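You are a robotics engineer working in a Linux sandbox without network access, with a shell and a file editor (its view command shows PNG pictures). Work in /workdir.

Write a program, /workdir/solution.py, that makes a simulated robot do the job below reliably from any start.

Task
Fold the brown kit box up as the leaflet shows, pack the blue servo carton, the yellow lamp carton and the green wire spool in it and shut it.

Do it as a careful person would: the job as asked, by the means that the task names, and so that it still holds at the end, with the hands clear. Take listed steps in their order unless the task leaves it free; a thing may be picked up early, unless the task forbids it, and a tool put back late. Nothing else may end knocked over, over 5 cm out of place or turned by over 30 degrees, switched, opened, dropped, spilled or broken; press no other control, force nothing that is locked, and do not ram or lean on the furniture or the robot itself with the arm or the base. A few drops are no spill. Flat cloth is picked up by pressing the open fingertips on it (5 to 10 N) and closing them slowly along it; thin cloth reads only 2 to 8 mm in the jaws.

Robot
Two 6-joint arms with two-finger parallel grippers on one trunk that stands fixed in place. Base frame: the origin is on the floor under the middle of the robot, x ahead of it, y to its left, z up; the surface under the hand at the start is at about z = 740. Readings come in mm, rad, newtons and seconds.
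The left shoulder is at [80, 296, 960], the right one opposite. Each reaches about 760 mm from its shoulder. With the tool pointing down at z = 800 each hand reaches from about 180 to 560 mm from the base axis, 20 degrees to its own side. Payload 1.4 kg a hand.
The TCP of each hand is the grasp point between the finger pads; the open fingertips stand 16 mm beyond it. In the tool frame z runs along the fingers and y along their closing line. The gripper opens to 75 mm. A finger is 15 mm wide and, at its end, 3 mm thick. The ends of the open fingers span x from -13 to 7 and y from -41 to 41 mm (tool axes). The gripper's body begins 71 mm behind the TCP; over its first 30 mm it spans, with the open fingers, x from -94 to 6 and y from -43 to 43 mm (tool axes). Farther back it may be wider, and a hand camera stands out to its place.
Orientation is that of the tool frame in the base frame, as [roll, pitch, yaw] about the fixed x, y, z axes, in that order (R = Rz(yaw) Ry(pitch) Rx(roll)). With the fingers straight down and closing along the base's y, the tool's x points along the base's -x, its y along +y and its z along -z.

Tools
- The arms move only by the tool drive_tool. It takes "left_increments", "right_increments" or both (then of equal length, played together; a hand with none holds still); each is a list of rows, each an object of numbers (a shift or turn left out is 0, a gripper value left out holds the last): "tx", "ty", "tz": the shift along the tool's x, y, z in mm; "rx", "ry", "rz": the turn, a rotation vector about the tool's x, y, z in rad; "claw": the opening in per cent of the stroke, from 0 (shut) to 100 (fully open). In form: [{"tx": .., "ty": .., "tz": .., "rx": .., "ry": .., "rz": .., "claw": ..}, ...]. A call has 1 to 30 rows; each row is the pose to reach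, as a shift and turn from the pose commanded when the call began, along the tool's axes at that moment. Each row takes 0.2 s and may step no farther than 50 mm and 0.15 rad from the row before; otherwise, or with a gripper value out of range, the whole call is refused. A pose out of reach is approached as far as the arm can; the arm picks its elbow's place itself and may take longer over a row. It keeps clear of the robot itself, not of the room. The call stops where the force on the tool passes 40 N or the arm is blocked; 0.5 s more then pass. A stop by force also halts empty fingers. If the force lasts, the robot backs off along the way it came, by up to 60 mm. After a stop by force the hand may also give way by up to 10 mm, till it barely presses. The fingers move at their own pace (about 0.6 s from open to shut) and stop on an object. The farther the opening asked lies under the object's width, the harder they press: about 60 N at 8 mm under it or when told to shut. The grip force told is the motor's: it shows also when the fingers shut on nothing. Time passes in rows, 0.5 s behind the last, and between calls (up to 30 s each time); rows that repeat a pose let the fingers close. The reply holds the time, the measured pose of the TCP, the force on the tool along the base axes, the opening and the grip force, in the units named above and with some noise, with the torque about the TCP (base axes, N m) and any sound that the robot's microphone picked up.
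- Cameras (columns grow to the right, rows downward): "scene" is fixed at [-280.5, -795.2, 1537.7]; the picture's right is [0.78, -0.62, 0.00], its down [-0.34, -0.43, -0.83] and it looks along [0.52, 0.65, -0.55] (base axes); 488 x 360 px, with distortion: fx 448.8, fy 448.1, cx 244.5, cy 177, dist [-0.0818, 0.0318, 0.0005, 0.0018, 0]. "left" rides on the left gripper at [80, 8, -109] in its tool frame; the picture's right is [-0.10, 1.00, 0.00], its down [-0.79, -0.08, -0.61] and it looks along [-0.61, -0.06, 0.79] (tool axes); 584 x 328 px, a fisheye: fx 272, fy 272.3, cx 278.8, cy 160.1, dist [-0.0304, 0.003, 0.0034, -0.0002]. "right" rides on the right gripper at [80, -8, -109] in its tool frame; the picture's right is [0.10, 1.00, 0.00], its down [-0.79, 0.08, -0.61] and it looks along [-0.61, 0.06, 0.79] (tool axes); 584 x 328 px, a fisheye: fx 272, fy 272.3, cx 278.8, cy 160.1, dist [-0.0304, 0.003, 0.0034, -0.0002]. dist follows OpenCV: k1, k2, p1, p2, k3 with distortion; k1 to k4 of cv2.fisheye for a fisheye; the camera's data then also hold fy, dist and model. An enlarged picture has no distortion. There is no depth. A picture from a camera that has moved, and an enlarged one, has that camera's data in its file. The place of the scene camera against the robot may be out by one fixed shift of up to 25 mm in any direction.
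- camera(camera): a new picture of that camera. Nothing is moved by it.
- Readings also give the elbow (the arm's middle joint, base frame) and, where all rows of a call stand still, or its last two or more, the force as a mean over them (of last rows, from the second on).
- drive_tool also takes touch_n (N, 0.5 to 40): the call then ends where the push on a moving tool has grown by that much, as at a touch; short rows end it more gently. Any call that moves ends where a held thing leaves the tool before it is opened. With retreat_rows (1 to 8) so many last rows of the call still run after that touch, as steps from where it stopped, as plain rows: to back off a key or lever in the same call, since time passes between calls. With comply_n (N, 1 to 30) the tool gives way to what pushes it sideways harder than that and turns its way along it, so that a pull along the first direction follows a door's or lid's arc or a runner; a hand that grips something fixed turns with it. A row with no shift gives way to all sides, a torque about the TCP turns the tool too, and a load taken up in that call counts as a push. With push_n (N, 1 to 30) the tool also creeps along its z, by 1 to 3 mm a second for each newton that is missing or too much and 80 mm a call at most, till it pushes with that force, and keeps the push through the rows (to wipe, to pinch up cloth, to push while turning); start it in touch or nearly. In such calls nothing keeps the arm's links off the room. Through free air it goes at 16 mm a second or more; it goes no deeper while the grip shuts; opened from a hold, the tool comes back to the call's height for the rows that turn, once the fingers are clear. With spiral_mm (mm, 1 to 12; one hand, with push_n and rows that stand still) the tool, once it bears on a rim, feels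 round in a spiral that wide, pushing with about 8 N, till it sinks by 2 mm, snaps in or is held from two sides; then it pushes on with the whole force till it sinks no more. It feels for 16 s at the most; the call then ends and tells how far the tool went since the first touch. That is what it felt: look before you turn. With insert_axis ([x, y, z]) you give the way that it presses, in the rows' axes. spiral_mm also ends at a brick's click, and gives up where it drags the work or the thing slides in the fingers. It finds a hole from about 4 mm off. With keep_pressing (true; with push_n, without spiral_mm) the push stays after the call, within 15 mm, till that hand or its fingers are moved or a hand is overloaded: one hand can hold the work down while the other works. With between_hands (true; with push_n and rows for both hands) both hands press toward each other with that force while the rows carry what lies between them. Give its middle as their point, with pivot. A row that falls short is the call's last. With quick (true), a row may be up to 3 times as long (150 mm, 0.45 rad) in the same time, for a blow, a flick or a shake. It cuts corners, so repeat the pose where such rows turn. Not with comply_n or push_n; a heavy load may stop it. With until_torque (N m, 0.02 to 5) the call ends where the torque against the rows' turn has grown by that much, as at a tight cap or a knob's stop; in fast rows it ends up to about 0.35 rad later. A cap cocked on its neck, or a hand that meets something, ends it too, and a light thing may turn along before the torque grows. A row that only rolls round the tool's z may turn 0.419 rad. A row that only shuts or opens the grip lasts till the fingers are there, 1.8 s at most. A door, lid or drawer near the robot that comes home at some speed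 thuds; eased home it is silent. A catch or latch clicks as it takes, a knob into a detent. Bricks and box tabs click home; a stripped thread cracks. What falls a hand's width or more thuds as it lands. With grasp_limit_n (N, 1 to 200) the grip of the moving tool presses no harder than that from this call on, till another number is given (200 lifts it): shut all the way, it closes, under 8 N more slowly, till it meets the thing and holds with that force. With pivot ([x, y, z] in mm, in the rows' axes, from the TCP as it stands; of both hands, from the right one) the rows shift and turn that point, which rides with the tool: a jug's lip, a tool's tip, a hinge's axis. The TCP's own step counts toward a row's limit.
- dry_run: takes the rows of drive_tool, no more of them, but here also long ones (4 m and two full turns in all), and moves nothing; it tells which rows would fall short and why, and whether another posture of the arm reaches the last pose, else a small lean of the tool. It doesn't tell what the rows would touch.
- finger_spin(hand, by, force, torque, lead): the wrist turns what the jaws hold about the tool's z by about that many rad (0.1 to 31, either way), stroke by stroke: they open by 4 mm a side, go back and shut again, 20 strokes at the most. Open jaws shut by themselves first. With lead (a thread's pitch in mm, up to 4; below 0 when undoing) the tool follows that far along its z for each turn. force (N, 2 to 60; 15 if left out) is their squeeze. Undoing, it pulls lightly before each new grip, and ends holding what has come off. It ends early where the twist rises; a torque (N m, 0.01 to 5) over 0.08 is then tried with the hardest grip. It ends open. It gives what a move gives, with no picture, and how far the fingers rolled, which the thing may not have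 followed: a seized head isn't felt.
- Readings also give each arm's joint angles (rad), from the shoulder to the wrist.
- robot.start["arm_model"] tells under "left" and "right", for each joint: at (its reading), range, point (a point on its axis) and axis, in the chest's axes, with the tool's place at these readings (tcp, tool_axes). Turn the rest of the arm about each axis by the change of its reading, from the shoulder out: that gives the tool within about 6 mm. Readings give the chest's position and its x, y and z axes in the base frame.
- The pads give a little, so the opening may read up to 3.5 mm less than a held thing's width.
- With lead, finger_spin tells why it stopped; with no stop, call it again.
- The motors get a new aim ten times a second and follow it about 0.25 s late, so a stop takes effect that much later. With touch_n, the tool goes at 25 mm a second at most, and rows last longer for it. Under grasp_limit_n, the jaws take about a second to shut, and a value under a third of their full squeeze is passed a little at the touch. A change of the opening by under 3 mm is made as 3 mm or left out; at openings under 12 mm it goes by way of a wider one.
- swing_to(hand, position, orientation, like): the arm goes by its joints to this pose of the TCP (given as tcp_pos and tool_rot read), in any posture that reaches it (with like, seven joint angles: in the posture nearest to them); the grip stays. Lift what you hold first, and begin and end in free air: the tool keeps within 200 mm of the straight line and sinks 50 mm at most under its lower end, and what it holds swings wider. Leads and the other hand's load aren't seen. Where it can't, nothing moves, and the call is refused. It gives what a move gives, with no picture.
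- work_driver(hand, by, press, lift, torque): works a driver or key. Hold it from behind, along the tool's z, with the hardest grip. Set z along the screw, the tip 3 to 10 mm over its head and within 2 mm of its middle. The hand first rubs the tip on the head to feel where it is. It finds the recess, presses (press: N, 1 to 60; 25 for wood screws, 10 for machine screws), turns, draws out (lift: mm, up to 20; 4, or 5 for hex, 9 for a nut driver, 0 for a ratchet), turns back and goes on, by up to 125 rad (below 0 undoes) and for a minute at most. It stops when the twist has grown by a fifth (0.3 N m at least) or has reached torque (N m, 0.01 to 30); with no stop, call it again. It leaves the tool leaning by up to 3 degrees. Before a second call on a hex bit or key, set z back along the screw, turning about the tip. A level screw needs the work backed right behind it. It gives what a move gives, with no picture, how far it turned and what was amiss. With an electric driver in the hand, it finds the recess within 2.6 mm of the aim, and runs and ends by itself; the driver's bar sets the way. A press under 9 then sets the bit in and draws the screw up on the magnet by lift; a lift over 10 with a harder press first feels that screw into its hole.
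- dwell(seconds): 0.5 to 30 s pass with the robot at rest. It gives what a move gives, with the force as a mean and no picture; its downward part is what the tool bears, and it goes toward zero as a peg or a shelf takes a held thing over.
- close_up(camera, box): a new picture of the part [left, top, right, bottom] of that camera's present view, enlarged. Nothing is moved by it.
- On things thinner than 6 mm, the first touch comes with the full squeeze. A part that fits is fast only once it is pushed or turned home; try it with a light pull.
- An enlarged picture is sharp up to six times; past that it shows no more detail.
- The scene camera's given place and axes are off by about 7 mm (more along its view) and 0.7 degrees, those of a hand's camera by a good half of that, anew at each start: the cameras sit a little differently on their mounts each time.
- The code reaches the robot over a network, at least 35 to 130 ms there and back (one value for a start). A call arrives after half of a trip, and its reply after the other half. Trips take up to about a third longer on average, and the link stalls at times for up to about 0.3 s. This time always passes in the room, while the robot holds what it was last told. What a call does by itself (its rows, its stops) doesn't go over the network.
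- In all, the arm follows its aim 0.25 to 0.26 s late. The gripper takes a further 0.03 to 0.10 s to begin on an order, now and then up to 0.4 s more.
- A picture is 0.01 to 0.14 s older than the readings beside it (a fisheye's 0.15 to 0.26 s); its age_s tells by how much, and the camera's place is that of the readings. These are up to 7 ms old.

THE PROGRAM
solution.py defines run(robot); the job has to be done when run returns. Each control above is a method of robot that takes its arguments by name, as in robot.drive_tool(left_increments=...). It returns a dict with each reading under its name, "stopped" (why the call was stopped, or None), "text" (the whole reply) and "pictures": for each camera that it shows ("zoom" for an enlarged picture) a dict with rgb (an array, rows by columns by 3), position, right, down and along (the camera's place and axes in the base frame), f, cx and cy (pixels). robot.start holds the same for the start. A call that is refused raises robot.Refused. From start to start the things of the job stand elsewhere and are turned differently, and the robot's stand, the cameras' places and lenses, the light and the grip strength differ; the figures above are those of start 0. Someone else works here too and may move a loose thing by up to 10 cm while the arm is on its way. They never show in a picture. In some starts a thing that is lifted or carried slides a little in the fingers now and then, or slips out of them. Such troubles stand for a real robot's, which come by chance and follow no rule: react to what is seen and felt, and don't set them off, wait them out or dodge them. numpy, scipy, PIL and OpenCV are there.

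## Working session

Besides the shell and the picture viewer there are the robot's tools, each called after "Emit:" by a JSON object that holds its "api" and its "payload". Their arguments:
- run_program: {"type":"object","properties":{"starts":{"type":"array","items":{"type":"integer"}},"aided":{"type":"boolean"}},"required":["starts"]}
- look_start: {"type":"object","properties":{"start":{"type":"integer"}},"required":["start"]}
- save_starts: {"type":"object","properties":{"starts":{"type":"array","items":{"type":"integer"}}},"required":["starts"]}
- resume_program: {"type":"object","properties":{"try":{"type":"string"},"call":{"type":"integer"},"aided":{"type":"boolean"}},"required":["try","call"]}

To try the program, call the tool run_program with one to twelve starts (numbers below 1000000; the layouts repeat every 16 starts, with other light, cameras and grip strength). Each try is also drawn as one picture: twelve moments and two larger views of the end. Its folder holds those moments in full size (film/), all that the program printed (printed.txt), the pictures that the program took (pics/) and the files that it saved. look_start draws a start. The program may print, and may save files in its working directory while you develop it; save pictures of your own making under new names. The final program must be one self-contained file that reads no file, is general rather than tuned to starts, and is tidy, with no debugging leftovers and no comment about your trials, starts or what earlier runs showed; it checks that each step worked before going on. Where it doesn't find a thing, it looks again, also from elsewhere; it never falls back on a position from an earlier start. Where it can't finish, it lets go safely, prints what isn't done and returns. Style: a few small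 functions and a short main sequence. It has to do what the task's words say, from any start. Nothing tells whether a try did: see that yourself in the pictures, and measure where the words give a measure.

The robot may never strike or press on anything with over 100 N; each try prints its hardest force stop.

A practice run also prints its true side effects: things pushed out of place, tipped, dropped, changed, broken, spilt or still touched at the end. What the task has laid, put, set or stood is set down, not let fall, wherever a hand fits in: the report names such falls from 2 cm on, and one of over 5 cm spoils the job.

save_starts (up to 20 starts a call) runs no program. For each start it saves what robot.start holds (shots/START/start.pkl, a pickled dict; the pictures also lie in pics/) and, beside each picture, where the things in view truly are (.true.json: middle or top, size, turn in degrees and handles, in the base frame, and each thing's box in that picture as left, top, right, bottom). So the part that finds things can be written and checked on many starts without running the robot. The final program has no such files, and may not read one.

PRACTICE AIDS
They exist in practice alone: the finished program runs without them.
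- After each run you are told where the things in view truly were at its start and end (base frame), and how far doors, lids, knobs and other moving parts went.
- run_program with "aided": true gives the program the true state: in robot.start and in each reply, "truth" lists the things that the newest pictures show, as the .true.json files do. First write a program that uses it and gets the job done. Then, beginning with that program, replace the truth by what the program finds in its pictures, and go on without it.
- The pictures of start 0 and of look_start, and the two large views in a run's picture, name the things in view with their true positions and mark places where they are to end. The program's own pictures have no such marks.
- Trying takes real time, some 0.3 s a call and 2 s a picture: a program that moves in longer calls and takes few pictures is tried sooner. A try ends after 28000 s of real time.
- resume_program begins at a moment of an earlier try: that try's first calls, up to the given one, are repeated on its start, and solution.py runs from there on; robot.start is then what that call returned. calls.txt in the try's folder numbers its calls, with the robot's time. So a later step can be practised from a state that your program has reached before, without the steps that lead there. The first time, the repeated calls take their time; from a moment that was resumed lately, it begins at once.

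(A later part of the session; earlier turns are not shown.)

```bash
cd /workdir/dev; cat p5_survey.py
```

```text
# ---------------------------------------------------------------- surveying the table

# Points on the leaflet's sheet, across and up from the middle of its foot: its brown drawings, and paper between them.
LEAFLET_LEAN = frame(rotation=rot(X, 62))
DRAWINGS = [(u, v, 0) for u in (-150, -50, 51, 152) for v in (222, 140)] + [(u, 52, 0) for u in (-150, -24, 128)]
PAPER = [(u, v, 0) for u in (-150, -100, -50, 0, 50, 100, 150) for v in (182, 97)] + [(u, 52, 0) for u in (-91, 45, 75, 185)] + [
    (u, v, 0) for u in (-201, 201) for v in (30, 170, 250)] + [(u, 270, 0) for u in (60, 110, 160)]
ITEMS = {"blue servo carton": (60, 42, 22), "yellow lamp carton": (70, 36, 20), "green wire spool": (46, 46, 22)}
CELLS = np.stack([*np.mgrid[100:900:8, -720:720:8], np.full((100, 180), TABLE_Z)], -1)
MIDDLE = level(450, 0, 0, TABLE_Z)


def seek(rig, name, find, views):
    """What a function finds in the views; where it finds nothing, the hands look again from other places high up."""
    for hand in rig.hands * 5:
        found = find(views)
        if found is not None:
            return found
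        poses, _ = viewpoints(hand, apply(MIDDLE, rig.random.uniform((-150, -350, 0), (200, 350, 0), (1, 3))), 330, 520, 40)
        poses = poses[poses[:, 2, 3] > (900 if "leaflet" in rig.things else 1030)]
        if len(poses):
            hand.travel(poses[0])
            views.append(hand.view())
    raise Trouble(f"the {name} is nowhere to be seen")


def find_leaflet(rig, views, around, spread):
    points, weights = apply(LEAFLET_LEAN, DRAWINGS + PAPER), np.r_[[1.0] * len(DRAWINGS), [-len(DRAWINGS) / len(PAPER)] * len(PAPER)]
    pose = seek(rig, "leaflet", lambda views: locate(rig, views, points, weights, around, spread), views)
    rig.things["leaflet"] = Block(pose @ LEAFLET_LEAN, (-213, 0, -100), (213, 300, 3))
    return pose


def coloured_rims(name):
    """Points round the lower and upper rim of an item's coloured part, in a frame under its middle."""
    length, width, height = ITEMS[name]
    rim = 0.83 * rot(Z, np.arange(0, 360, 15)) @ X if "spool" in name else np.c_[(*grid((-1, 1), (-1, 1)), [0] * 4)]
    return np.vstack([rim * (length / 2, width / 2, 0) + z * Z for z in (1, height)])


def whole_patch(view, colour, point):
    """The pixels of a colour round a point; None if they are few, or cut off by an arm or the picture's rim."""
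    _, labels = cv2.connectedComponents(cv2.dilate(view.colours[colour].astype(np.uint8), np.ones((5, 5), np.uint8)))
    near = view.read(labels, point + np.c_[(*grid(*[np.arange(-36, 37, 3)] * 2), np.zeros(625))])
    patch = np.isin(labels, np.flatnonzero(np.bincount(near, near > 0) > 20))
    if (patch & view.colours[colour]).sum() < 60 or not view.clear[patch].all():
        return None
    return np.argwhere(patch & view.colours[colour])[:, ::-1]


def find_item(rig, name, views, floor=TABLE_Z):
    """An item's pose, from how far its patch of colour reaches in all directions; None where the views do not show it."""
    colour, rims, cells = name.split()[0], coloured_rims(name), CELLS + 12 * Z
    votes = sum(view.read(view.colours[colour], cells) for view in views) / (sum(view.shows(cells) for view in views) + 0.2 * len(views))
    ways, votes = (rot(Z, np.arange(0, 360, 15)) @ X)[:, :2].T, cv2.blur(votes, (7, 7))
    for _ in range(3):
        spot = cells.reshape(-1, 3)[votes.argmax()]
        votes[norm(cells - spot, axis=-1) < 90] = 0
        patches = [(norm(view.camera[:3, 3] - spot) / view.picture["f"], view, (patch @ ways).max(0))
                   for view in views for patch in [whole_patch(view, colour, spot)] if patch is not None]

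        def misfit(poses):
            return np.mean([size * abs((view.pixels(apply(poses, rims)) @ ways).max(-2) - reach).mean(-1)
                            for size, view, reach in sorted(patches, key=lambda patch: patch[0])[:2]], 0)

        if patches:
            pose = search(rig, lambda poses: -misfit(poses), level(*spot[:2], 0, floor), (30, 30, 90), 1000)
            print('item', name, len(patches), where(pose), misfit(pose).round(1))
            if misfit(pose) < 4.5:
                return pose
    return None


def note_item(rig, name, pose):
    length, width, height = ITEMS[name]
    rig.things[name] = Block(pose, (-length / 2, -width / 2, 0), (length / 2, width / 2, height))


def table_map(views):
    """For each cell of the table's plane, how far it lies inside the part that the views show to be table."""
    votes = sum(view.read(2.0 * np.any(list(view.colours.values()), 0) - 1, CELLS) for view in views)
    table = cv2.morphologyEx((votes > 0).astype(np.uint8), cv2.MORPH_CLOSE, np.ones((7, 7), np.uint8))
    return 8 * cv2.distanceTransform(np.pad(table, 1), cv2.DIST_L2, 5)[1:-1, 1:-1]


def on_table(rig, points):
    """How far inside the table's edge the points lie."""
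    return sample(rig.table, (points - CELLS[0, 0])[..., 1::-1] / 8)


def far_apart(hand, count):
    """Poses with a good view of the blank, in postures that differ as much as they can."""
    box = hand.rig.box
    poses, q = viewpoints(hand, apply(box.pose, surface(box, 40)), 220, 340, 55)
    told = np.array([np.linalg.slogdet(information(hand.sight(pose), box)[-6:, -6:] + np.eye(6) / 100)[1] for pose in poses[:200]])
    good = np.argsort(-told)[:max(count, len(told) // 3)]
    chosen = list(good[:1])
    while len(chosen) < min(count, len(good)):
        chosen.append(good[norm(q[good, None] - q[chosen], axis=-1).min(1).argmax()])
    return poses[sorted(chosen, key=lambda n: q[n, 5])]


def shoot_blank(hand):
    """Views of the blank from several postures, each with the arm's reading; the camera's mount is fitted on the way."""
    shots, share = [], 0
    hand.other.park()
    for pose in far_apart(hand, 7):
        hand.travel(pose, 75)
        shots.append((hand, hand.reading(), hand.view()))
        log_view(hand, shots[-1][2], None)
        if share < 0.74:
            fingers = hand.rig.robot.close_up(camera=hand.side, box=[170, 90, 380, 300])["pictures"]["zoom"]
            hand.mount, share = max((hand.mount, share), fit_mount(fingers, hand.mount, hand.opening()), key=lambda fit: fit[1])
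    return shots


def fit_blank(view, pose, loose):
    """Fit the flat blank near a pose, and the camera, to a view; None if that fails."""
    fit = None if pose is None else fit_box(view, Box(pose), np.r_[loose[:3], [0.01] * len(CREASES), loose[3:]])
    return fit if fit and fit.matches > max(70, 2 * fit.misses) else None


def adjust(rig, sightings):
    """Fit the arms' errors and the blank's pose to the cameras' poses as seen from the blank; gives each view's misfit."""
    def residual(x):
        for hand, own in zip(rig.hands, x[4:].reshape(2, 9)):
            hand.chain.correct(np.radians(own[:6]), own[6:], x[3])
        blank, errors = rig.box.pose @ level(*x[:3]), []
        for hand, reading, fit in sightings:
            off = log6(inv(fit.camera) @ fit.box.pose @ inv(blank) @ hand.pose(reading) @ hand.mount)
            doubt = np.linalg.cholesky(fit.covariance[-6:, -6:] + np.diag(np.square(CAMERA_DOUBT)))
            errors.append(np.linalg.solve(doubt, np.r_[off[:3], np.degrees(off[3:])]))
        return np.ravel(errors)

    spread = np.r_[60, 60, 20, 1, [0.3, 0.3, 0.3, 3, 3, 3, 3, 3, 3] * 2]
    x = 0 * spread
    for scale in (15, 5, 2.5):
        x = robust_fit(residual, x, spread, scale, 3, 1)[0]
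    misfits = norm(residual(x * spread).reshape(-1, 6), axis=1)
    rig.box = rig.box.at(rig.box.pose @ level(*(x * spread)[:3]))
    print('adjust', len(sightings), where(rig.box.pose), (x * spread)[3:], misfits)
    return misfits


def learn_offsets(rig, shots):
    """Calibrate both arms from their shots; True if enough of these then agree."""
    for slack in (1, 0.4):
        sightings = []
        for hand, reading, view in shots:
            view.camera = hand.pose(reading) @ hand.mount
            pose = locate_box(rig, [view], rig.box, (120, 120, 30)) if slack == 1 else rig.box.pose
            fit = fit_blank(view, pose, np.r_[0.01, 0.01, 0.01, slack * np.array([25, 25, 25, 5, 5, 5])])
            sightings += [(hand, reading, fit)] * bool(fit)
        misfits = adjust(rig, sightings) if sightings else []
    agreeing = [hand for (hand, *_), misfit in zip(sightings, misfits) if misfit < 6]
    return all(agreeing.count(hand) >= 5 for hand in rig.hands)


def calibrate(rig):
    """Learn the readings' errors from views of the flat blank; gives these views."""
    for _ in range(3):
        shots = [shot for hand in rig.hands for shot in shoot_blank(hand)]
        agreed = learn_offsets(rig, shots)
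        for hand in rig.hands:
            hand.goal = hand.pose()
        if agreed:
            return [view for *_, view in shots]
    raise Trouble("the hands cannot be calibrated")


def survey(rig):
    """Find the blank and the leaflet, calibrate the arms, and find the table's edge and the items."""
    picture = rig.robot.start["pictures"]["scene"]
    scene = View(picture, camera_pose(picture), np.vstack([hand.balls() for hand in rig.hands]), table_grey(picture["rgb"]))
    views = [scene, *(hand.view() for hand in rig.hands)]
    rig.box = Box(seek(rig, "box", lambda views: locate_box(rig, views, Box(MIDDLE), (300, 400, 180)), views))
    fit = fit_blank(scene, locate_box(rig, [scene], rig.box, (120, 120, 30)), (20, 20, 2, 12, 12, 12, 0.7, 0.7, 0.7))
    if fit:
        rig.box, scene.camera = fit.box, fit.camera
    leaflet = find_leaflet(rig, [scene], MIDDLE @ level(100, 0, 0), (450, 650, 180))
    print('first', leaflet[:2, 3], yaw_of(leaflet).round(), rig.box.pose[:2, 3], yaw_of(rig.box.pose).round())
    views = calibrate(rig)
    leaflet = find_leaflet(rig, views, leaflet, (130, 130, 20))
    print('leaflet', leaflet[:2, 3], yaw_of(leaflet).round())
    for name in ITEMS:
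        note_item(rig, name, seek(rig, name, lambda views: find_item(rig, name, views), views))
    rig.table = table_map(views)
```

```bash
cd /workdir/dev; cat p6_fold.py
```

```text
# ---------------------------------------------------------------- folding

DOWN = rot(Y, 180)
TIP = np.array([-1.0, 0.0, TIP_Z])
HOLD_N = 17.0
FRONT = ("front wall", "wall top", "inner wall")


def set_of(peak):
    """The angle that a crease springs back to."""
    return 0.6 * np.maximum(peak - 13, 0)


def low_corner(turns):
    """The tool's x of the fingertips' lower corner."""
    return -1 - 7 * np.sign(turns[..., 2, 0].round(3))


def pry(rig, name):
    """One finger holds the card down, the other takes a flap's edge, and the hand tilts."""
    box, flat, tabs = rig.box, Box(rig.box.pose).frame(name), name == "inner wall"
    edge = apply(inv(flat) @ box.frame(name), (BOUNDS[name][1][0] - 3 * tabs, 0, -CARD / 2))
    back = min(70.5 - edge[0], 32)
    wide, narrow = 75, edge[0] + back
    along, lean, side, tilt = grid(np.linspace(-1, 1, 7) * (20 if tabs else 58), np.arange(-36, 37, 6), (1, -1), (42, 35, 28, 21))
    turns = rot(X, lean) @ rot(Z, 90 * side) @ DOWN

    def tips(width):
        return np.c_[low_corner(turns), side * (width / 2 + 1.5), 0 * side + TIP_Z]

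    def poses(width, slope, height=0):
        return flat @ frame((-back, 0, CARD / 2 + height) + np.multiply.outer(along, Y), rot(-Y, slope) @ turns) @ frame(-tips(width))

    hover = max(edge[2], 0) + 45
    lying = ["table", name, *(panel for panel in PANELS if box.frame(panel)[2, 2] > 0.7)]
    stages = [Stage(box, poses(wide, -2, hover), wide), Stage(box, poses(wide, -2), wide), Stage(box.folded({name: 60}), poses(narrow, tilt), wide)]
    hand, n = rig.choose(stages, lying, abs(lean) / 70 + abs(along) / 400 + (42 - tilt) / 50)
    hand.approach(poses(wide, -2, hover)[n], wide)
    flat = Box(rig.box.pose).frame(name)
    press, grip, tip = -19 * Z, 12 if edge[2] < 1.5 else 8, tips(narrow)[n]
    between = tip * (1, 0.5 if edge[2] < 1.5 else 0.8, 1)
    rows = hand.plan(poses(wide, -2, hover)[n]) + hand.plan(poses(wide, -2, 8)[n]) + hand.plan(poses(wide, -2)[n], step=8)
    rows += hand.plan(hand.goal, force=press, point=between) + hand.plan(poses(narrow, -2)[n], narrow, press, between)
    hand.drive(rows + hand.plan(hand.goal, 0, press, between)[-1:] * 2, grip)
    trace(hand, 'squeezed')
    hand.move(poses(narrow - 4, tilt)[n], force=press, point=tip, step=35, grip=grip)
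    trace(hand, 'tilted')
    rows = hand.plan(poses(wide, tilt)[n], wide, press / 4, tip)
    hand.drive(rows + hand.plan(poses(wide, tilt / 2, 25)[n]) + hand.plan(poses(wide, -2, 75)[n], step=30))
    observe(hand)
    print('pry', name, hand.side, 'along', along[n], 'lean', lean[n], 'side', side[n], 'tilt', tilt[n], '->', show(rig.box))


def pinches(rig, name):
    """Tool poses in a panel's frame that take it by its faces, and how awkward each is."""
    (low, high), random = BOUNDS[name], rig.random
    tips = random.uniform((max(6, high[0] - 45), low[1] + 10, 0), (high[0] - 19, high[1] - 10, 0), (1500, 3))
    lean, side = random.uniform(-60, 60, len(tips)), random.choice((0, 180), len(tips))
    turns = rot(Z, lean) @ rot(Y, -90) @ rot(Z, side + 90)
    return frame(tips, turns) @ frame(-TIP), abs(lean) / 150 + (tips[:, 0] - high[0] + 45) / 150


def carry(rig, name, plans, press=3):
    """Pinch a raised panel and lead it through the states of one of the plans; each plan comes with its cost."""
    (grips, awkward), options = pinches(rig, name), []

    def path(states, grips):
        middle = (BOUNDS[name][1][0] - 12) * X
        held = [state.frame(name) for state in states]
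        opened, away = held[0] @ frame(apply(inv(held[0]) @ rig.box.frame(name), middle) * Z / 2), frame(65 * X)
        return np.stack([panel @ grips for panel in (opened @ away, opened, *held, held[-1], held[-1] @ away)], -3)

    for states, cost in plans:
        widths, boxes = (50, 50, *[3] * len(states), 30, 30), (rig.box, rig.box, *states, states[-1], states[-1])
        for hand in rig.hands:
            found, ease = hand.shortlist([*map(Stage, boxes, np.swapaxes(path(states, grips), 0, 1), widths)], [name], awkward)
            options += [(ease[0] - awkward[found[0]] - cost, hand, states, grips[found[0]])] if len(found) else []
    if not options:
        raise OutOfReach(f"the {name} is out of reach")
    merit, hand, states, grip = max(options, key=lambda option: option[0])
    planned = rig.box.pose
    hand.approach(path(states, grip)[0], 50)
    states = [Box(state.pose @ inv(planned) @ rig.box.pose, state.angles) for state in states]
    poses = path(states, grip)
    print('carry', name, hand.side, round(merit, 2), apply(grip, TIP), grip[:3, 2], [show(s).get(''.join(w[0] for w in name.split())) for s in states])
    hand.move(*poses[:2])
    hand.drive(hand.plan(poses[2], 20) + hand.plan(poses[2], 0)[-1:] * 3)
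    trace(hand, 'pinched')
    hand.move(*poses[2:-2], force=-press * Z)
    trace(hand, 'carried')
    hand.drive(linger(hand.plan(poses[-2], 30), 2) + hand.plan(poses[-1]))
    rig.box = states[-1]
    observe(hand)
    print('->', show(rig.box), rig.box.pose[:2, 3], np.degrees(np.arctan2(*rig.box.pose[1::-1, 0])).round())


def slide(rig, name, pose):
    """Take the box by a raised wall and slide it to a pose."""
    box, way, plans = rig.box, log6(inv(rig.box.pose) @ pose), []
    for angle in box.angles[name] + np.arange(0, 37 if box.angles[name] < 70 else 1, 12):
        states = [Box(box.pose @ exp6(k * way), {**box.angles, name: angle}) for k in np.linspace(0, 1, 4)]
        plans.append(([*states, Box(pose, box.angles)], abs(angle - box.angles[name]) / 100))
    carry(rig, name, plans)


def leanings(tilts):
    """Turns of the tool in which the fingers lean from straight down in all directions."""
    tilt, heading, roll = grid(tilts, np.arange(0, 360, 30), np.arange(0, 360, 30))
    keep = (tilt > 0) | (heading == 0)
    return (rot(rot(Z, heading) @ X, tilt) @ rot(Z, roll) @ DOWN)[keep]


def holding(rig, low=(-60, -55), high=(60, 55)):
    """The work of a hand that holds the base down somewhere in this part of it."""
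    spots = np.c_[rig.random.uniform(low, high, (2000, 2)), np.full(2000, CARD)]
    holds = frame(spots, rig.random.choice(leanings((0, 12, 24, 36)), len(spots))) @ frame(-TIP)

    def stages_for(box):
        return [Stage(box, box.pose @ frame(height * Z) @ holds) for height in (70, 2)]

    return Work(stages_for, ["base", "table"], 2 + 2 * holds[:, 2, 2] + rig.random.uniform(0, 0.3, len(spots)))


def team(rig, box, work, hold):
    """The best way to share out two pieces of work: its merit, the hand that does the first, and the number of each path."""
    stages, holds, options = work.stages_for(box), hold.stages_for(box), []
    holds[1] = holds[1]._replace(box=stages[-2].box)
    for hand in rig.hands:
        works, ease = hand.shortlist(stages, work.touched, work.cost)
        helps, steady = hand.other.shortlist(holds, hold.touched, hold.cost) if len(works) else ((), ())
        if not len(helps):
            continue
        theirs = np.concatenate([hand.other.chain.balls(stage.pose[helps], stage.width) for stage in holds[1::3]], 1)
        for n, own in list(zip(works, ease))[:60:1 + len(works) // 30]:
            balls = np.array([hand.chain.balls(stage.pose[n], stage.width) for stage in stages])
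            merit = np.minimum(np.minimum(steady, own), (gap(balls[:, None], theirs).min(0) - 20) / 25)
            k = np.argmax(np.where(merit > 0, merit - hold.cost[helps], -9))
            options += [(merit[k] - hold.cost[helps[k]] - work.cost[n], hand, n, helps[k])] * int(merit[k] > 0)
    if not options:
        raise OutOfReach("the work is out of reach of two hands")
    print('team', round(max(o[0] for o in options), 2))
    return max(options, key=lambda option: option[0])


def take_places(rig, work, hold):
    """One hand holds the box down and the other goes to its first stage; gives that hand and both paths as the box now stands."""
    _, hand, n, k = team(rig, rig.box, work, hold)
    helper, first, (above, on, *_) = hand.other, work.path(rig.box, n)[0], hold.path(rig.box, k)
    if gap(hand.chain.balls(hand.goal, hand.width), helper.chain.balls(np.array([above.pose, on.pose]), 0)).min() < 40:
        hand.park()
    helper.travel(above.pose, 0)
    helper.drive(helper.plan(frame(12 * Z) @ on.pose) + helper.plan(frame(-2 * Z) @ on.pose, step=8)
                 + helper.plan(helper.goal, force=-HOLD_N * Z, point=TIP))
    print('hold', helper.side, apply(inv(rig.box.pose) @ helper.pose(), (6, 0, TIP_Z)), (inv(rig.box.pose) @ helper.pose())[:3, 2].round(2).tolist())
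    hand.travel(first.pose, first.width)
    observe(hand)
    first, *stages = work.path(rig.box, n)
    hand.move(first.pose)
    print('work', hand.side, (inv(rig.box.pose) @ stages[0].pose)[:3, [0, 2, 3]].T.round(2).tolist())
    return hand, stages, hold.path(rig.box, k)[2:]


def leave(hand, *poses):
    """Take the working hand away by these poses, then the holding one, and look at the box."""
    helper = hand.other
    hand.drive([row for pose in poses for row in hand.plan(pose)], others=helper.plan(helper.goal, force=-HOLD_N * Z, point=TIP))
    helper.move(helper.goal, frame(70 * Z) @ helper.goal)
    observe(hand)
    print('->', show(hand.rig.box))


def from_above(stages):
    """The stages, led by two in which the hand comes down to the first."""
    box, poses, width, _ = stages[0]
    return [Stage(box, frame(height * Z) @ poses, width) for height in (55, 10)] + stages


def bend(hand, stages, most, hold=-HOLD_N * Z, share=0.7):
    """Follow the stages against the card's spring, adding force up to the most where the hand falls short.

    The other hand presses down and holds against the push."""
    helper, extra = hand.other, np.zeros(3)
    anchor = apply(helper.pose(), TIP)
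    for _, pose, width, force in stages:
        for _ in range(2):
            rows = hand.plan(frame((apply(helper.pose(), TIP) - anchor) * (1, 1, 0)) @ pose, width, force + extra, TIP, step=15)
            holding = helper.plan(helper.goal, force=hold - (force + extra) * (share, share, 0), point=TIP)
            if not hand.drive(rows, others=holding) and "held thing" not in (hand.rig.reply["stopped"] or ""):
                return
            lag = apply(hand.goal, TIP) - apply(hand.pose(), TIP)
            trace(hand, f'{force @ rig_axes(hand)} {extra @ rig_axes(hand)} lag{lag @ rig_axes(hand)} {(apply(helper.pose(), TIP) - anchor) @ rig_axes(hand)}')
            extra = extra + 0.5 * hand.shortfall(TIP)
            extra *= min(1, most / (norm(extra) + 1e-9))
            if norm(lag) < 6 or norm(extra) > 0.99 * most:
                break


def finger_points(opening):
    """Points on the fingers' outer edges, in the tool frame."""
    z = np.arange(TIP_Z, -45, -1.5)
    x, y = np.interp(z, *FINGER_SLOPE) + 1.8 * (z > 15), 0.95 + np.interp(z, *FINGER_THICKNESS)
    return np.vstack([np.c_[a + 0 * z, s * (b + opening / 2), z] for a, b in ((FINGER_EDGE_X, y), (x, y / 2 + 1.5)) for s in (1, -1)])


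def touching(box, name, spot, turns):
    """Poses with these turns in which the shut fingers, their tip led toward a spot of a panel, first touch its outer face.

    Also gives how near the fingers then come to the panel 20 mm or more above the spot."""
    panel, (low, high) = box.frame(name), BOUNDS[name]
    local = (*spot, 0) + (finger_points(0) - TIP) @ np.swapaxes(turns, -1, -2) @ panel[:3, :3]
    depth = np.where(((local[..., :2] > low[:2]) & (local[..., :2] < high[:2])).all(-1), local[..., 2], -50)
    back = depth.max(-1).clip(0)
    poses = frame(apply(panel, (*spot, 0) - np.multiply.outer(back + CARD / 2, Z)), turns) @ frame(-TIP)
    return poses, back - np.where((local - (*spot, 0)) @ panel[2, :3] > 20, depth, -50).max(-1)


def push(rig, name, peak):
    """Push a side or an ear round with the shut fingers, so far that it springs back to square."""
    ear, rest = "ear" in name, rig.box.angles[name]
    turns, upright = leanings((0, 10, 20, 30)), Box(np.eye(4), rig.box.angles)
    spot = (40, -9 * np.sign(upright.frame(name)[2, 1])) if ear else (38, 0)

    def stages_for(box):
        stages = []
        for angle in (rest - 20, *np.linspace(rest + 20, peak - 12, int((peak - rest) / 25)), peak):
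            bent, strain = box.folded({name: angle}), np.clip(angle - max(rest, set_of(angle)), 0, None)
            spring = bent.frame(name)[:3, 2] * (0.03 * strain if ear else 0.11 * strain + 0.7 * max(angle - 136, 0))
            stages.append(Stage(box.folded({name: max(angle, rest)}), touching(bent, name, spot, box.pose[:3, :3] @ turns)[0], 0, spring))
        return from_above(stages)

    cost = 2 * norm(turns[:, :, 2] - unit(upright.frame(name, 45)[:3, 2] * (1, 1, 0) - 1.8 * Z), axis=1)
    if ear:
        cost = cost / 2 + sum(4 - touching(upright.folded({name: angle}), name, spot, turns)[1].clip(0, 4) for angle in (0, 25)) / 3
    hand, stages, _ = take_places(rig, Work(stages_for, [name, PANELS[name][0]], cost), holding(rig))
    bend(hand, stages, 3)
    rig.reply = rig.robot.dwell(seconds=3 if ear else 6 if peak > 120 else 0.5)
    trace(hand, 'held')
    back = [pose for box, pose, *_ in stages[1:] if box.angles[name] > 60][::-1]
    leave(hand, *back, frame(60 * Z) @ back[-1])


# Creases of the front wall, the wall top and the inner wall; where the leading fingertip is, from the front wall's crease
# toward the lid and upward; the fingers' tilt and opening; the push toward the lid and upward.
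RAISE = (((0, 26, 2), (-112, 7), 42, 0, (0, 0)), ((0, 26, 2), (-84, 8), 42, 0, (0, 0)),
         ((8, 40, 6), (-68, 26), 44, 0, (1.5, 0.7)), ((18, 45, 8), (-57, 47), 46, 0, (2, 1)),
         ((35, 47, 8), (-38, 63), 50, 25, (2, 1)), ((52, 48, 8), (-15, 70), 54, 50, (1.5, 0)),
         ((66, 52, 9), (3, 70), 55, 46, (1.5, -1.8)), ((75, 54, 9), (12, 70), 54, 44, (2, -2.5)),
         ((83, 54, 9), (19, 69), 52, 42, (3.5, -3)), ((90, 54, 9), (25, 67), 50, 41, (5, -4)), ((90, 54, 9), (26, 65), 48, 40, (4, -6)))
WRAP = (((90, 60, 10), (28, 62), 42, 40, (0, -6)), ((90, 74, 12), (35, 54), 28, 42, (-1, -8)),
        ((90, 86, 20), (38, 42), 15, 41, (-1, -9)), ((90, 90, 36), (35, 31), 7, 37, (-1, -9)),
        ((90, 90, 50), (31, 24), 3, 32, (0, -9)), ((90, 90, 64), (24, 18), 0, 25, (0, -9)),
        ((90, 90, 78), (16, 14), 0, 17, (0, -6)), ((90, 90, 90), (3, 12), 0, 0, (0, -3)))


def roll_front(rig):
    """Push the front wall up, roll its top over the ears and squeeze the inner wall down; True if its tabs clicked."""
    along, lean, side = grid((-15, 0, 15), np.arange(-32, 33, 4), (1, -1))

    def stages_for(box):
        stages = []
        for angles, (y, z), tilt, width, force in RAISE + WRAP:
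            turns = rot(X, tilt) @ rot(Y, lean) @ rot(Z, 90 + 90 * side) @ DOWN
            tips = np.c_[low_corner(turns), -side * (width / 2 + 3 * (sum(angles) < 170)), 0 * side + TIP_Z]
            poses = box.pose @ frame((0, y - 81.5, z) + np.multiply.outer(along, X), turns) @ frame(-tips)
            stages.append(Stage(box.folded(dict(zip(FRONT, angles))), poses, width, box.pose[:3, :3] @ (0, *force)))
        return from_above(stages)

    work = Work(stages_for, ["table", *FRONT, "right front ear", "left front ear"], abs(lean) / 80 + abs(along) / 100)
    hand, stages, _ = take_places(rig, work, holding(rig))
    bend(hand, stages[:-1], 6)
    end, heard = stages[-1][1], ""
    for grip, down in ((45, 6), (18, 18), (13, 18), (10, 14), (8, 10)):
        hand.drive(linger(hand.plan(end, 0, -down * Z, TIP), 6), grip)
        trace(hand, f'squeezed {grip}')
        heard += rig.reply["text"]
        if "click" in heard:
            break
    hand.drive(linger(hand.plan(end, 30), 2))
    rig.box = stages[-1][0]
    leave(hand, frame(90 * Z) @ end)
    return "click" in heard


def fold_up(rig, name, least):
    """Fold a side or an ear so far that it springs back to square."""
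    for _ in range(10):
        if rig.box.angles[name] >= least:
            return
        if "ear" in name or rig.box.angles[name] > 35:
            push(rig, name, 160 if "ear" in name else 147)
        else:
            pry(rig, name)
    raise Trouble(f"the {name} does not stay folded")
```

```bash
cd /workdir/dev; cat p7_lid.py; echo -----; cat x_common.py; echo -----; cat x19.py; echo -----; cat x20.py; echo -----; cat x23.py; echo ----; cat an30.py; echo ----; cat an29.py; echo; cat fake.py; cat call.sh last.sh
```

```text
# ---------------------------------------------------------------- the lid

BACK = ("back wall", "lid", "lid flap")
WINGS = ("right lid wing", "left lid wing")


def raise_lid(rig):
    """Slip the shut fingers under the flap and push the lid and the back wall up."""
    along, tilt, lean, side = grid((-30, 0, 30), (46, 52, 58), np.arange(-40, 41, 5), (1, -1))
    turns = rot(X, -tilt) @ rot(Y, lean) @ rot(Z, 90 + 90 * side) @ DOWN
    tips = np.c_[low_corner(turns), 0 * side, 0 * side + TIP_Z]

    def stages_for(box):
        stages = []
        for wall, lid, spot, under, force in ((0, 0, 212, -10, 0), (0, 0, 184, -7.5, 0), (5, 3, 172, 2, 0.3), (10, 14, 160, 4, 0.5), (12, 30, 135, 4, 0.7),
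                                              (12, 43, 90, 4, 0.7), (12, 52, 45, 4, 0.7), (14, 52, 8, 4, 1), (32, 40, 6, 4, 3), (52, 34, 6, 4, 4),
                                              (72, 32, 6, 4, 4.5), (91, 32, 6, 4, 6)):
            bent = box.folded({"back wall": wall, "lid": lid})
            tip = apply(inv(box.pose) @ bent.frame("lid"), (spot, 0, -under))
            poses = box.pose @ frame(tip + np.multiply.outer(along, X), turns) @ frame(-tips)
            stages.append(Stage(bent, poses, 0, force * bent.frame("lid", lid * (spot > 20))[:3, 2]))
        return from_above(stages)

    work = Work(stages_for, ["table", *BACK], abs(lean) / 80 + abs(along) / 150 + abs(tilt - 55) / 40)
    hand, stages, _ = take_places(rig, work, holding(rig, (-50, -55), (50, 0)))
    bend(hand, stages, 3)
    rig.reply = rig.robot.dwell(seconds=6)
    trace(hand, 'held')
    rig.box = rig.box.folded({"back wall": 47, "lid": 22})
    leave(hand, frame(rig.box.pose[:3, :3] @ (0, 130, 10)) @ hand.goal)


def twist(rig, name, peak):
    """Pinch a wing or the flap of the raised lid and turn it round its crease."""
    (low, high), random = BOUNDS[name], rig.random
    tips, lean = random.uniform((12, low[1], 0), (high[0], high[1], 0), (9000, 3)), random.uniform(-90, 90, 9000)
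    grips = frame(tips, rot(Z, lean) @ rot(Y, -90) @ rot(Z, random.choice((90, 270), 9000))) @ frame(-TIP)
    outline = OUTLINES[name][:, :2].astype(np.float32)
    inside = np.array([[cv2.pointPolygonTest(outline, p[:2], True) for p in apply(grip, (TIP, TIP - 14 * Z, TIP - 42 * Z))] for grip in grips])
    grips = grips[(inside[:, 0] > 10) & (inside[:, 1] > 5) & (inside[:, 2] < 0)]
    held = inv(rig.box.frame("lid")) @ rig.box.frame(name, peak) @ grips
    fingers = finger_points(CARD) @ np.swapaxes(held[:, :3, :3], 1, 2) + held[:, None, :3, 3]
    cramped = (CARD / 2 + 3 - np.where(fingers[..., 0] < BOUNDS["lid"][1][0], fingers[..., 2], 50).min(1)).clip(0)
    rest, last, planned = rig.box.angles[name], set_of(peak), min(peak, 138)

    def stages_for(box):
        steps = [(rest, 50, 45), (rest, 0, 45), *((a, 0, 0) for a in np.linspace(rest, planned, 5)), (last, 0, 30), (last, 55, 30)]
        return [Stage(box.folded({name: angle}), box.frame(name, angle) @ grips @ frame(-back * Z), width) for angle, back, width in steps]

    hand, stages, _ = take_places(rig, Work(stages_for, [*BACK, name], cramped / 4), holding(rig, (-50, -55), (50, 10)))
    grip = inv(stages[1][0].frame(name)) @ stages[1][1]
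    hand.drive(hand.plan(stages[0][1]) + hand.plan(stages[1][1], 15) + hand.plan(stages[1][1], 0)[-1:] * 3)
    trace(hand, f'pinched {apply(grip, TIP)} {grip[:3, 2]} {apply(inv(truth(rig).frame(name)) @ inv(rig.shift) @ hand.pose(), TIP)}')
    hand.move(*(rig.box.frame(name, angle) @ grip for angle in np.linspace(rest, peak, 8)))
    rig.reply = rig.robot.dwell(seconds=6 if peak > planned else 0.5)
    trace(hand, 'held')
    hand.move(*(rig.box.frame(name, angle) @ grip for angle in np.linspace(peak, last, 4)))
    hand.drive(linger(hand.plan(stages[-2].pose, 30), 2))
    rig.box = stages[-1][0]
    leave(hand, stages[-1][1])


def lowering():
    """The work of the hand behind the lid: one finger pushes it over near its hinge, the other comes to rest on the back wall."""
    along, lean, side = grid((-30, 0, 30), np.arange(-30, 31, 5), (1, -1))

    def stages_for(box):
        wall, lid, stages = box.angles["back wall"], box.angles["lid"], []
        for angles, off, tilt, width, force in (((wall, lid), 45, 58, 10, 0), ((wall, lid), 12, 58, 10, 0), ((wall / 2 + 45, lid + 8), 0, 55, 20, 1.5),
                                                ((90, lid + 16), 0, 50, 36, 3.5), ((90, lid / 2 + 36), 0, 47, 38, 4.5),
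                                                ((90, 52), 0, 45, 38, 5), ((90, 62), 0, 45, 38, 5.5)):
            bent = box.folded(dict(zip(BACK, angles)))
            turns = rot(X, -tilt) @ rot(Y, lean) @ rot(Z, 90 + 90 * side) @ DOWN
            tips = np.c_[low_corner(turns), side * (width / 2 + 1.5), 0 * side + TIP_Z]
            tip = apply(inv(box.pose) @ bent.frame("lid"), (30, 0, -CARD / 2)) + off * Y
            poses = box.pose @ frame(tip + np.multiply.outer(along, X), turns) @ frame(-tips)
            stages.append(Stage(bent, poses, width, force * bent.frame("lid")[:3, 2]))
        return stages

    return Work(stages_for, BACK, abs(lean) / 60 + abs(along) / 150)


def tucking():
    """The work of the hand in front: it holds the front wall down, then its fingers straddle the flap's crease and lead the flap in."""
    along, lean, side = grid((-30, 0, 30), np.arange(-35, 36, 5), (1, -1))

    def stages_for(box):
        flap = box.angles["lid flap"]

        def stage(state, tip, tilt, width, force=(0, 0, 0)):
            turns = rot(X, tilt) @ rot(Y, lean) @ rot(Z, 90 + 90 * side) @ DOWN
            tips = np.c_[low_corner(turns), -side * (width / 2 + 1), 0 * side + TIP_Z]
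            return Stage(state, box.pose @ frame(np.add(tip, np.multiply.outer(along, X)), turns) @ frame(-tips), width, box.pose[:3, :3] @ force)

        def straddle(lid, angle, loose=0, tilt=None, down=1):
            bent = box.folded(dict(zip(BACK, (90, lid, angle))))
            panels = [inv(box.pose) @ bent.frame(name) for name in BACK[1:]]
            top, front = apply(panels[0], (131, 0, -CARD / 2)), apply(panels[1], (24, 0, -CARD / 2))
            _, y, z = top - front
            force = -0.15 * (angle - flap) * panels[0][:3, 0] * (tilt is None) - down * Z
            return stage(bent, top, np.degrees(np.arctan2(z, y)) if tilt is None else tilt, np.hypot(y, z) + loose, force)

        closing = box.folded({"back wall": 90, "lid": 50})
        return [stage(box, (0, -78, 121), 30, 0), stage(closing, (0, -78, 53), 30, 0), stage(closing, (0, -110, 75), 30, 0),
                stage(closing, (0, -100, 170), 15, 10), stage(closing, (0, -10, 175), 5, 46), straddle(52, flap, 4, 5, 0), straddle(62, flap, 2, 5),
                straddle(65, flap + 14), straddle(67, flap / 2 + 60), straddle(69, 105), straddle(74, 105), straddle(79, 104),
                straddle(81, 98, 8, 15, 3), straddle(86, 94, 12, 5, 5), straddle(90, 90, 12, 0, 10)]

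    return Work(stages_for, [*FRONT, "lid", "lid flap"], abs(lean) / 70 + abs(along) / 150)


def shut_lid(rig):
    """Push the lid over till its wings are inside, tuck the flap in and press the lid home."""
    hand, stages, tuck = take_places(rig, lowering(), tucking())
    bend(hand, stages, 3)
    rig.tuck=[((s.box.pose,s.box.angles),*s[1:]) for s in tuck]; rig.worker=hand.side; mark(rig,'lowered')
    finish(rig, hand, tuck)


def finish(rig, hand, tuck):
    helper = hand.other
    helper.drive(helper.plan(helper.goal) + [row for stage in tuck[:3] for row in helper.plan(stage.pose, stage.width)])
    trace(helper,f'off {(apply(hand.pose(),TIP)-apply(hand.goal,TIP)) @ rig_axes(hand)}')
    bend(helper, tuck[3:], 4, rig.box.pose[:3, :3] @ (0, -2, -5), 1)
    rig.reply = rig.robot.dwell(seconds=3)
    trace(helper,'pressed')
    rig.box = tuck[-1].box
    hand.move(hand.goal, hand.goal @ frame(-60 * Z))
    trace(helper,'rear off')
    helper.move(helper.goal, frame(70 * Z) @ helper.goal)
    observe(helper); print(show(rig.box))
-----

import pickle, time, os
np.set_printoptions(precision=1,suppress=True,linewidth=200)
LOG=[]; TRUE={}; TRACE=[]
def truth(rig):
    r=rig.reply
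    for t in r.get('truth',[]):
        n=t['name'][14:] or 'base'
        if t['name'].startswith('brown kit box') and n in PANELS:
            if 'moves' in t: TRUE[n]=t['now']
            if n=='base': TRUE['pose']=frame([t['centre'][0],t['centre'][1],740],rot(Z,t['yaw']))
        elif t['name'] in ITEMS and 'centre' in t: TRUE[t['name']]=(t['centre'],t['yaw'],t['tilt'])
    if 'pose' not in TRUE: return rig.box
    b=Box(TRUE['pose'],{k:v for k,v in TRUE.items() if k in PANELS})
    pts=[(apply(inv(b.pose)@b.frame(n),(BOUNDS[n][0]+BOUNDS[n][1])/2),t['centre']) for t in r.get('truth',[]) for n in [t['name'][14:]] if t['name'].startswith('brown kit box') and n in ('lid','lid flap','inner wall','front wall','back wall') and 'centre' in t]
    num=den=0
    for p,c in pts:
        d=apply(inv(b.pose),c); num+=p[0]*d[1]-p[1]*d[0]; den+=p[:2]@p[:2]
    b.pose=b.pose@frame(rotation=rot(Z,np.degrees(num/(den+100**2))))
    return b
SHORT={''.join(w[0] for w in k.split()):k for k in PANELS}
def show(b): return ' '.join(f'{s}{b.angles[k]:.0f}' for s,k in SHORT.items() if abs(b.angles[k])>2.5)
def where(T): return '(%.0f,%.0f,%.0f)'%(*T[:2,3],yaw_of(T)%360)
def rig_axes(h): return h.rig.box.pose[:3,:3]
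def differ(a,b,least=2.5): return ' '.join(f'{s}{a.angles[k]:.0f}' for s,k in SHORT.items() if abs(a.angles[k]-b.angles[k])>least)
def trace(h,tag):
    r=h.rig.reply
    if 'truth' in r: print('     .',tag,f"w{h.opening():.0f}"*(h.opening()>1),(r['stopped'] or '')[:30],differ(truth(h.rig),h.rig.box))
def log_view(hand,view,fit):
    rig=hand.rig; t=truth(rig); pic=dict(view.picture); pic['rgb']=cv2.imencode('.jpg',pic['rgb'],[1,97])[1]
    LOG.append(dict(side=hand.side,pic=pic,pose=hand.pose(),reading=hand.reading(),mount=hand.mount,grey=hand.grey,true=(t.pose,t.angles),prior=(rig.box.pose,rig.box.angles),doubt=dict(rig.doubt),clock=rig.reply['clock'],
        fit=fit and (fit.box.pose,fit.box.angles,fit.camera),balls=[h.chain.balls(h.pose(),h.opening()) for h in rig.hands]))
    if fit: print(f'    see{len(LOG)-1} {hand.side[0]} t{rig.reply["clock"]:.0f} {fit.matches}/{fit.misses}',where(fit.box.pose),differ(fit.box,rig.box),'| true',where(t.pose),differ(t,fit.box,3.5))
    else: print(f'    see{len(LOG)-1} nothing')
def save_state(rig,name='state.pkl'):
    d={k:v for k,v in rig.__dict__.items() if k not in('robot','hands','box','reply')}; d['things']={k:tuple(v) for k,v in rig.things.items()}
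    pickle.dump(([{k:v for k,v in h.__dict__.items() if k not in('rig','chain','nominal')} for h in rig.hands],(rig.box.pose,rig.box.angles),[h.chain.__dict__ for h in rig.hands],d,TRUE),open(name,'wb'))
def mark(rig,tag):
    rig.reply=rig.robot.dwell(seconds=.55); save_state(rig,tag+'.pkl'); print('MARK',tag,round(rig.reply['clock'],1),where(rig.box.pose),show(rig.box))
def load_state(robot,path):
    ds,B,cs,d,T=pickle.load(open('/workdir/runs/'+path,'rb')); rig=Rig.__new__(Rig); rig.robot=robot; rig.hands=[]
    rig.reply=robot.dwell(seconds=.5)
    for e,c in zip(ds,cs):
        h=Hand.__new__(Hand); h.__dict__.update(e); h.rig=rig; h.chain=Chain.__new__(Chain); h.chain.__dict__.update(c); h.nominal=copy(h.chain); h.nominal.offsets=np.zeros(6); h.nominal.stand=np.eye(4); rig.hands.append(h)
    rig.__dict__.update(d); TRUE.update(T); rig.box=Box(*B); rig.things={k:Block(*v) for k,v in rig.things.items()}
    RIG[:]=[rig]; return rig
RIG=[]
def new_rig(robot):
    RIG[:]=[Rig(robot)]; return RIG[0]
def run(robot):
    try: main(Spy(robot))
    except Trouble as e: print('TROUBLE',e)
    finally:
        pickle.dump(LOG,open('log.pkl','wb'))
        if RIG: mark(RIG[0],'end')
class Spy:
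    """prints what the robot says beyond its readings"""
    def __init__(s,robot): s.r=robot; s.start=robot.start; s.Refused=robot.Refused
    def __getattr__(s,name):
        f=getattr(s.r,name)
        def g(**k):
            r=f(**k)
            if name in('drive_tool','swing_to'):
                odd=[l for l in r['text'].split('\n') if l.strip() and not l.startswith(('clock','left_','right_','chest','truth','stops so far')) and 'joints allow' not in l]
                if odd: print('  SAYS',r['clock'],' | '.join(odd)[:200])
            return r
        return g
_out=open('dev.txt','w',buffering=1) if '/workdir/dev' not in os.getcwd() else None
_print=print
def print(*a,**k): _print(*a,**k,file=_out)
-----
def st(hand,tag):
    rig=hand.rig; b=truth(rig); a=[TRUE[n] for n in FRONT]
    tab=apply(inv(b.pose)@b.frame('inner wall'),(48.8,0,0))
    print(tag,'w%.1f F%.0f'%(hand.opening(),rig.reply[hand.side+'_gripper_force']),a,'tab y%.1f z%.1f'%(tab[1]+81.5,tab[2]),apply(inv(rig.box.pose) @ hand.pose(), TIP),rig.reply['stopped'])
def main(robot):
    rig=load_state(robot,'049_start2/end.pkl')
    hand=rig.hands[rig.worker=='right']; p=rig.path[-1]
    hand.move(frame(80*Z)@p); hand.other.move(hand.other.goal, frame(70 * Z) @ hand.other.goal)
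    observe(hand); st(hand,'free'); print(show(rig.box))
    top=rig.box.pose@frame((0,-75,52),rot(Z,90)@DOWN)@frame(-TIP)
    if hand.chain.solve(top)[1]<0.2: top=rig.box.pose@frame((0,-75,52),rot(Z,-90)@DOWN)@frame(-TIP)
    hand.other.park()
    hand.travel(frame(40*Z)@top,0); hand.move(frame(10*Z)@top); hand.move(top,step=8)
    for f in (5,10,15,20):
        rows=hand.plan(top,0,-f*Z,TIP); hand.drive(rows+rows[-1:]*4); st(hand,f'press {f}')
    hand.move(top,frame(60*Z)@top); observe(hand); st(hand,'free'); print(show(rig.box))
    hand.park(); rig.reply=robot.camera(camera='scene'); st(hand,'parked');  print(show(truth(rig)))
    mark(rig,'front')
-----
def wing(rig,name):
    for _ in range(4):
        if rig.box.angles[name]>=83: return
        for peak in (156,125,100,0):
            if set_of(peak)<rig.box.angles[name]+8 and peak<150: raise OutOfReach('no gain')
            try: twist(rig,name,peak); break
            except OutOfReach: print('cannot',peak)
def main(robot):
    rig=load_state(robot,'052_start2/flap_pried.pkl')
    raise_lid(rig); mark(rig,'raised')
    if rig.box.angles['back wall']<30: return
    slide(rig,'right side',frame((430,-30,740),rot(Z,128)))
    wing(rig,'left lid wing'); mark(rig,'lwing')
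    pass
    slide(rig,'right side',frame((430,30,740),rot(Z,52)))
    wing(rig,'right lid wing'); mark(rig,'rwing')
    twist(rig,'lid flap',105); mark(rig,'flap')
    slide(rig,'right side',frame((430,0,740),rot(Z,120))); slide(rig,'right side',frame((410,-10,740),rot(Z,170))); mark(rig,'ready')
    shut_lid(rig)
-----
def main(robot):
    rig=new_rig(robot); survey(rig); print({k:v for k,v in TRUE.items() if k in ITEMS})
----
from an29 import *
ims=[]
for run,i in RUNS:
    rig,V=calibrated(run,i)
    for n in ITEMS:
        t=layouts.things(i)[n]; P=level(*t['centre'][:2],t['yaw'],740); S.print=lambda *a:print(*a[2:],end=' | '); p=find_item(rig,n,V); print(i,n[:5],p is not None and where(inv(P)@p))
        S.print=lambda *a:None; E=[]
        for v in V:
            p=find_item(rig,n,[v])
            if p is not None: d=inv(P)@p; E.append((int(norm(v.camera[:3,3]-P[:3,3])),int(norm(d[:2,3])),int((yaw_of(d)+90)%180-90)*('spool' not in n)))
        print('     ',*sorted(E))
    m=table_map(V); ims.append(np.dstack([np.clip(m*2+60*(m>0),0,255)]*3).astype('u1'))
sheet(ims,4,scale=2)
----
from an25 import *
S.print=lambda *a:None
import os
def calibrated(run,i):
    f=f'cal_{run}.pkl'; rig,shots,T=replay(run,i,range(14))
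    if not os.path.exists(f): learn_offsets(rig,shots); pickle.dump(([h.pose(r)@h.mount for h,r,v in shots],rig.box.pose),open(f,'wb'))
    C,B=pickle.load(open(f,'rb')); V=[v for *_,v in shots]
    for v,c in zip(V,C): v.camera=T@inv(B)@c
    rig.box=Box(T); return rig,V
RUNS=(('057_start1',1),('057_start4',4),('057_start6',6),('057_start13',13))
if __name__=='__main__':
  ims=[]
  for n in ITEMS:
   for run,i in RUNS:
    rig,V=calibrated(run,i); t=layouts.things(i)[n]; P=level(*t['centre'][:2],t['yaw'],740); pts=apply(P,coloured_rims(n))
    W=sorted([v for v in V if v.shows(pts).all()],key=lambda v:norm(v.camera[:3,3]-P[:3,3]))
    for v in (W[0],W[-1]):
        c=v.pixels(pts).mean(0); r=np.ptp(v.pixels(pts),axis=0).max()*.7; k=95/r; M=np.array([[k,0,95-k*c[0]],[0,k,95-k*c[1]]])
        im=cv2.warpAffine(v.picture['rgb'],M,(190,190),flags=cv2.INTER_CUBIC); m=cv2.warpAffine(v.colours[n.split()[0]].astype('u1'),M,(190,190),flags=cv2.INTER_NEAREST)
        cv2.drawContours(im,cv2.findContours(m,cv2.RETR_LIST,cv2.CHAIN_APPROX_NONE)[0],-1,(255,0,255),1)
        for u in (v.pixels(pts)-c)*k+95: cv2.circle(im,tuple(int(a) for a in u),2,(255,0,0),-1)
        ims.append(im)
  sheet(ims,8)

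"""kinematic stand-in for the robot: catches coding errors, refusals and reach problems"""
import sys,pickle,importlib.util,numpy as np
from scipy.spatial.transform import Rotation
spec=importlib.util.spec_from_file_location('sol','/workdir/solution.py'); S=importlib.util.module_from_spec(spec); spec.loader.exec_module(S)
class Fake:
    class Refused(Exception): pass
    def __init__(s,i=2):
        s.start=pickle.load(open(f'/workdir/shots/{i}/start.pkl','rb')); s.r=dict(s.start); s.r['stopped']=None; s.r['text']=''; s.r.pop('truth',None); s.t=0; s.calls=0
        s.T={h:S.frame(s.r[h+'_tcp_pos'],Rotation.from_euler('xyz',s.r[h+'_tool_rot']).as_matrix()) for h in('left','right')}
        s.chain={h:S.Chain(s.start,h) for h in s.T}
    def rep(s,dt):
        s.t+=dt; s.calls+=1; s.r=dict(s.r,clock=s.t)
        for h,T in s.T.items(): s.r[h+'_tcp_pos']=T[:3,3].tolist(); s.r[h+'_tool_rot']=Rotation.from_matrix(T[:3,:3]).as_euler('xyz').tolist()
        return s.r
    def drive_tool(s,**k):
        for h in s.T:
            rows=k.get(h+'_increments')
            if rows:
                assert 1<=len(rows)<=30; last=np.eye(4); n=len(rows)
                for r in rows:
                    D=S.exp6(np.array([r[a] for a in('tx','ty','tz','rx','ry','rz')])); d=S.log6(np.linalg.inv(last)@D); last=D
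                    assert np.linalg.norm(d[:3])<=50 and np.linalg.norm(d[3:])<=.15,d
                    if s.chain[h].solve(s.T[h]@D)[1]<-.02: print('   !!LIMIT',h,s.chain[h].solve(s.T[h]@D))
                s.T[h]=s.T[h]@D; s.r[h+'_gripper_width']=r['claw']*.75
        return s.rep(.6+.2*n)
    def swing_to(s,hand,position,orientation): s.T[hand]=S.frame(position,Rotation.from_euler('xyz',orientation).as_matrix()); return s.rep(1.5)
    def dwell(s,seconds): return s.rep(seconds+.6)
    def camera(s,camera): return s.rep(.1)
    def close_up(s,camera,box): return {'pictures':{'zoom':s.start['pictures'][camera]}}
#!/bin/sh
# call.sh RUN : call numbers of the marks
d=$(ls -d /workdir/runs/$1_*); grep MARK $d/printed.txt | while read a tag t; do echo $(basename $d) $tag $(awk -v t=$t '($2-t)^2<0.03{print $1}' $d/calls.txt | head -1); done
#!/bin/sh
cd /workdir/runs; cat $(ls -d [0-9]* | tail -1)/printed.txt | cut -c1-${2:-170} | head -${1:-70}
```

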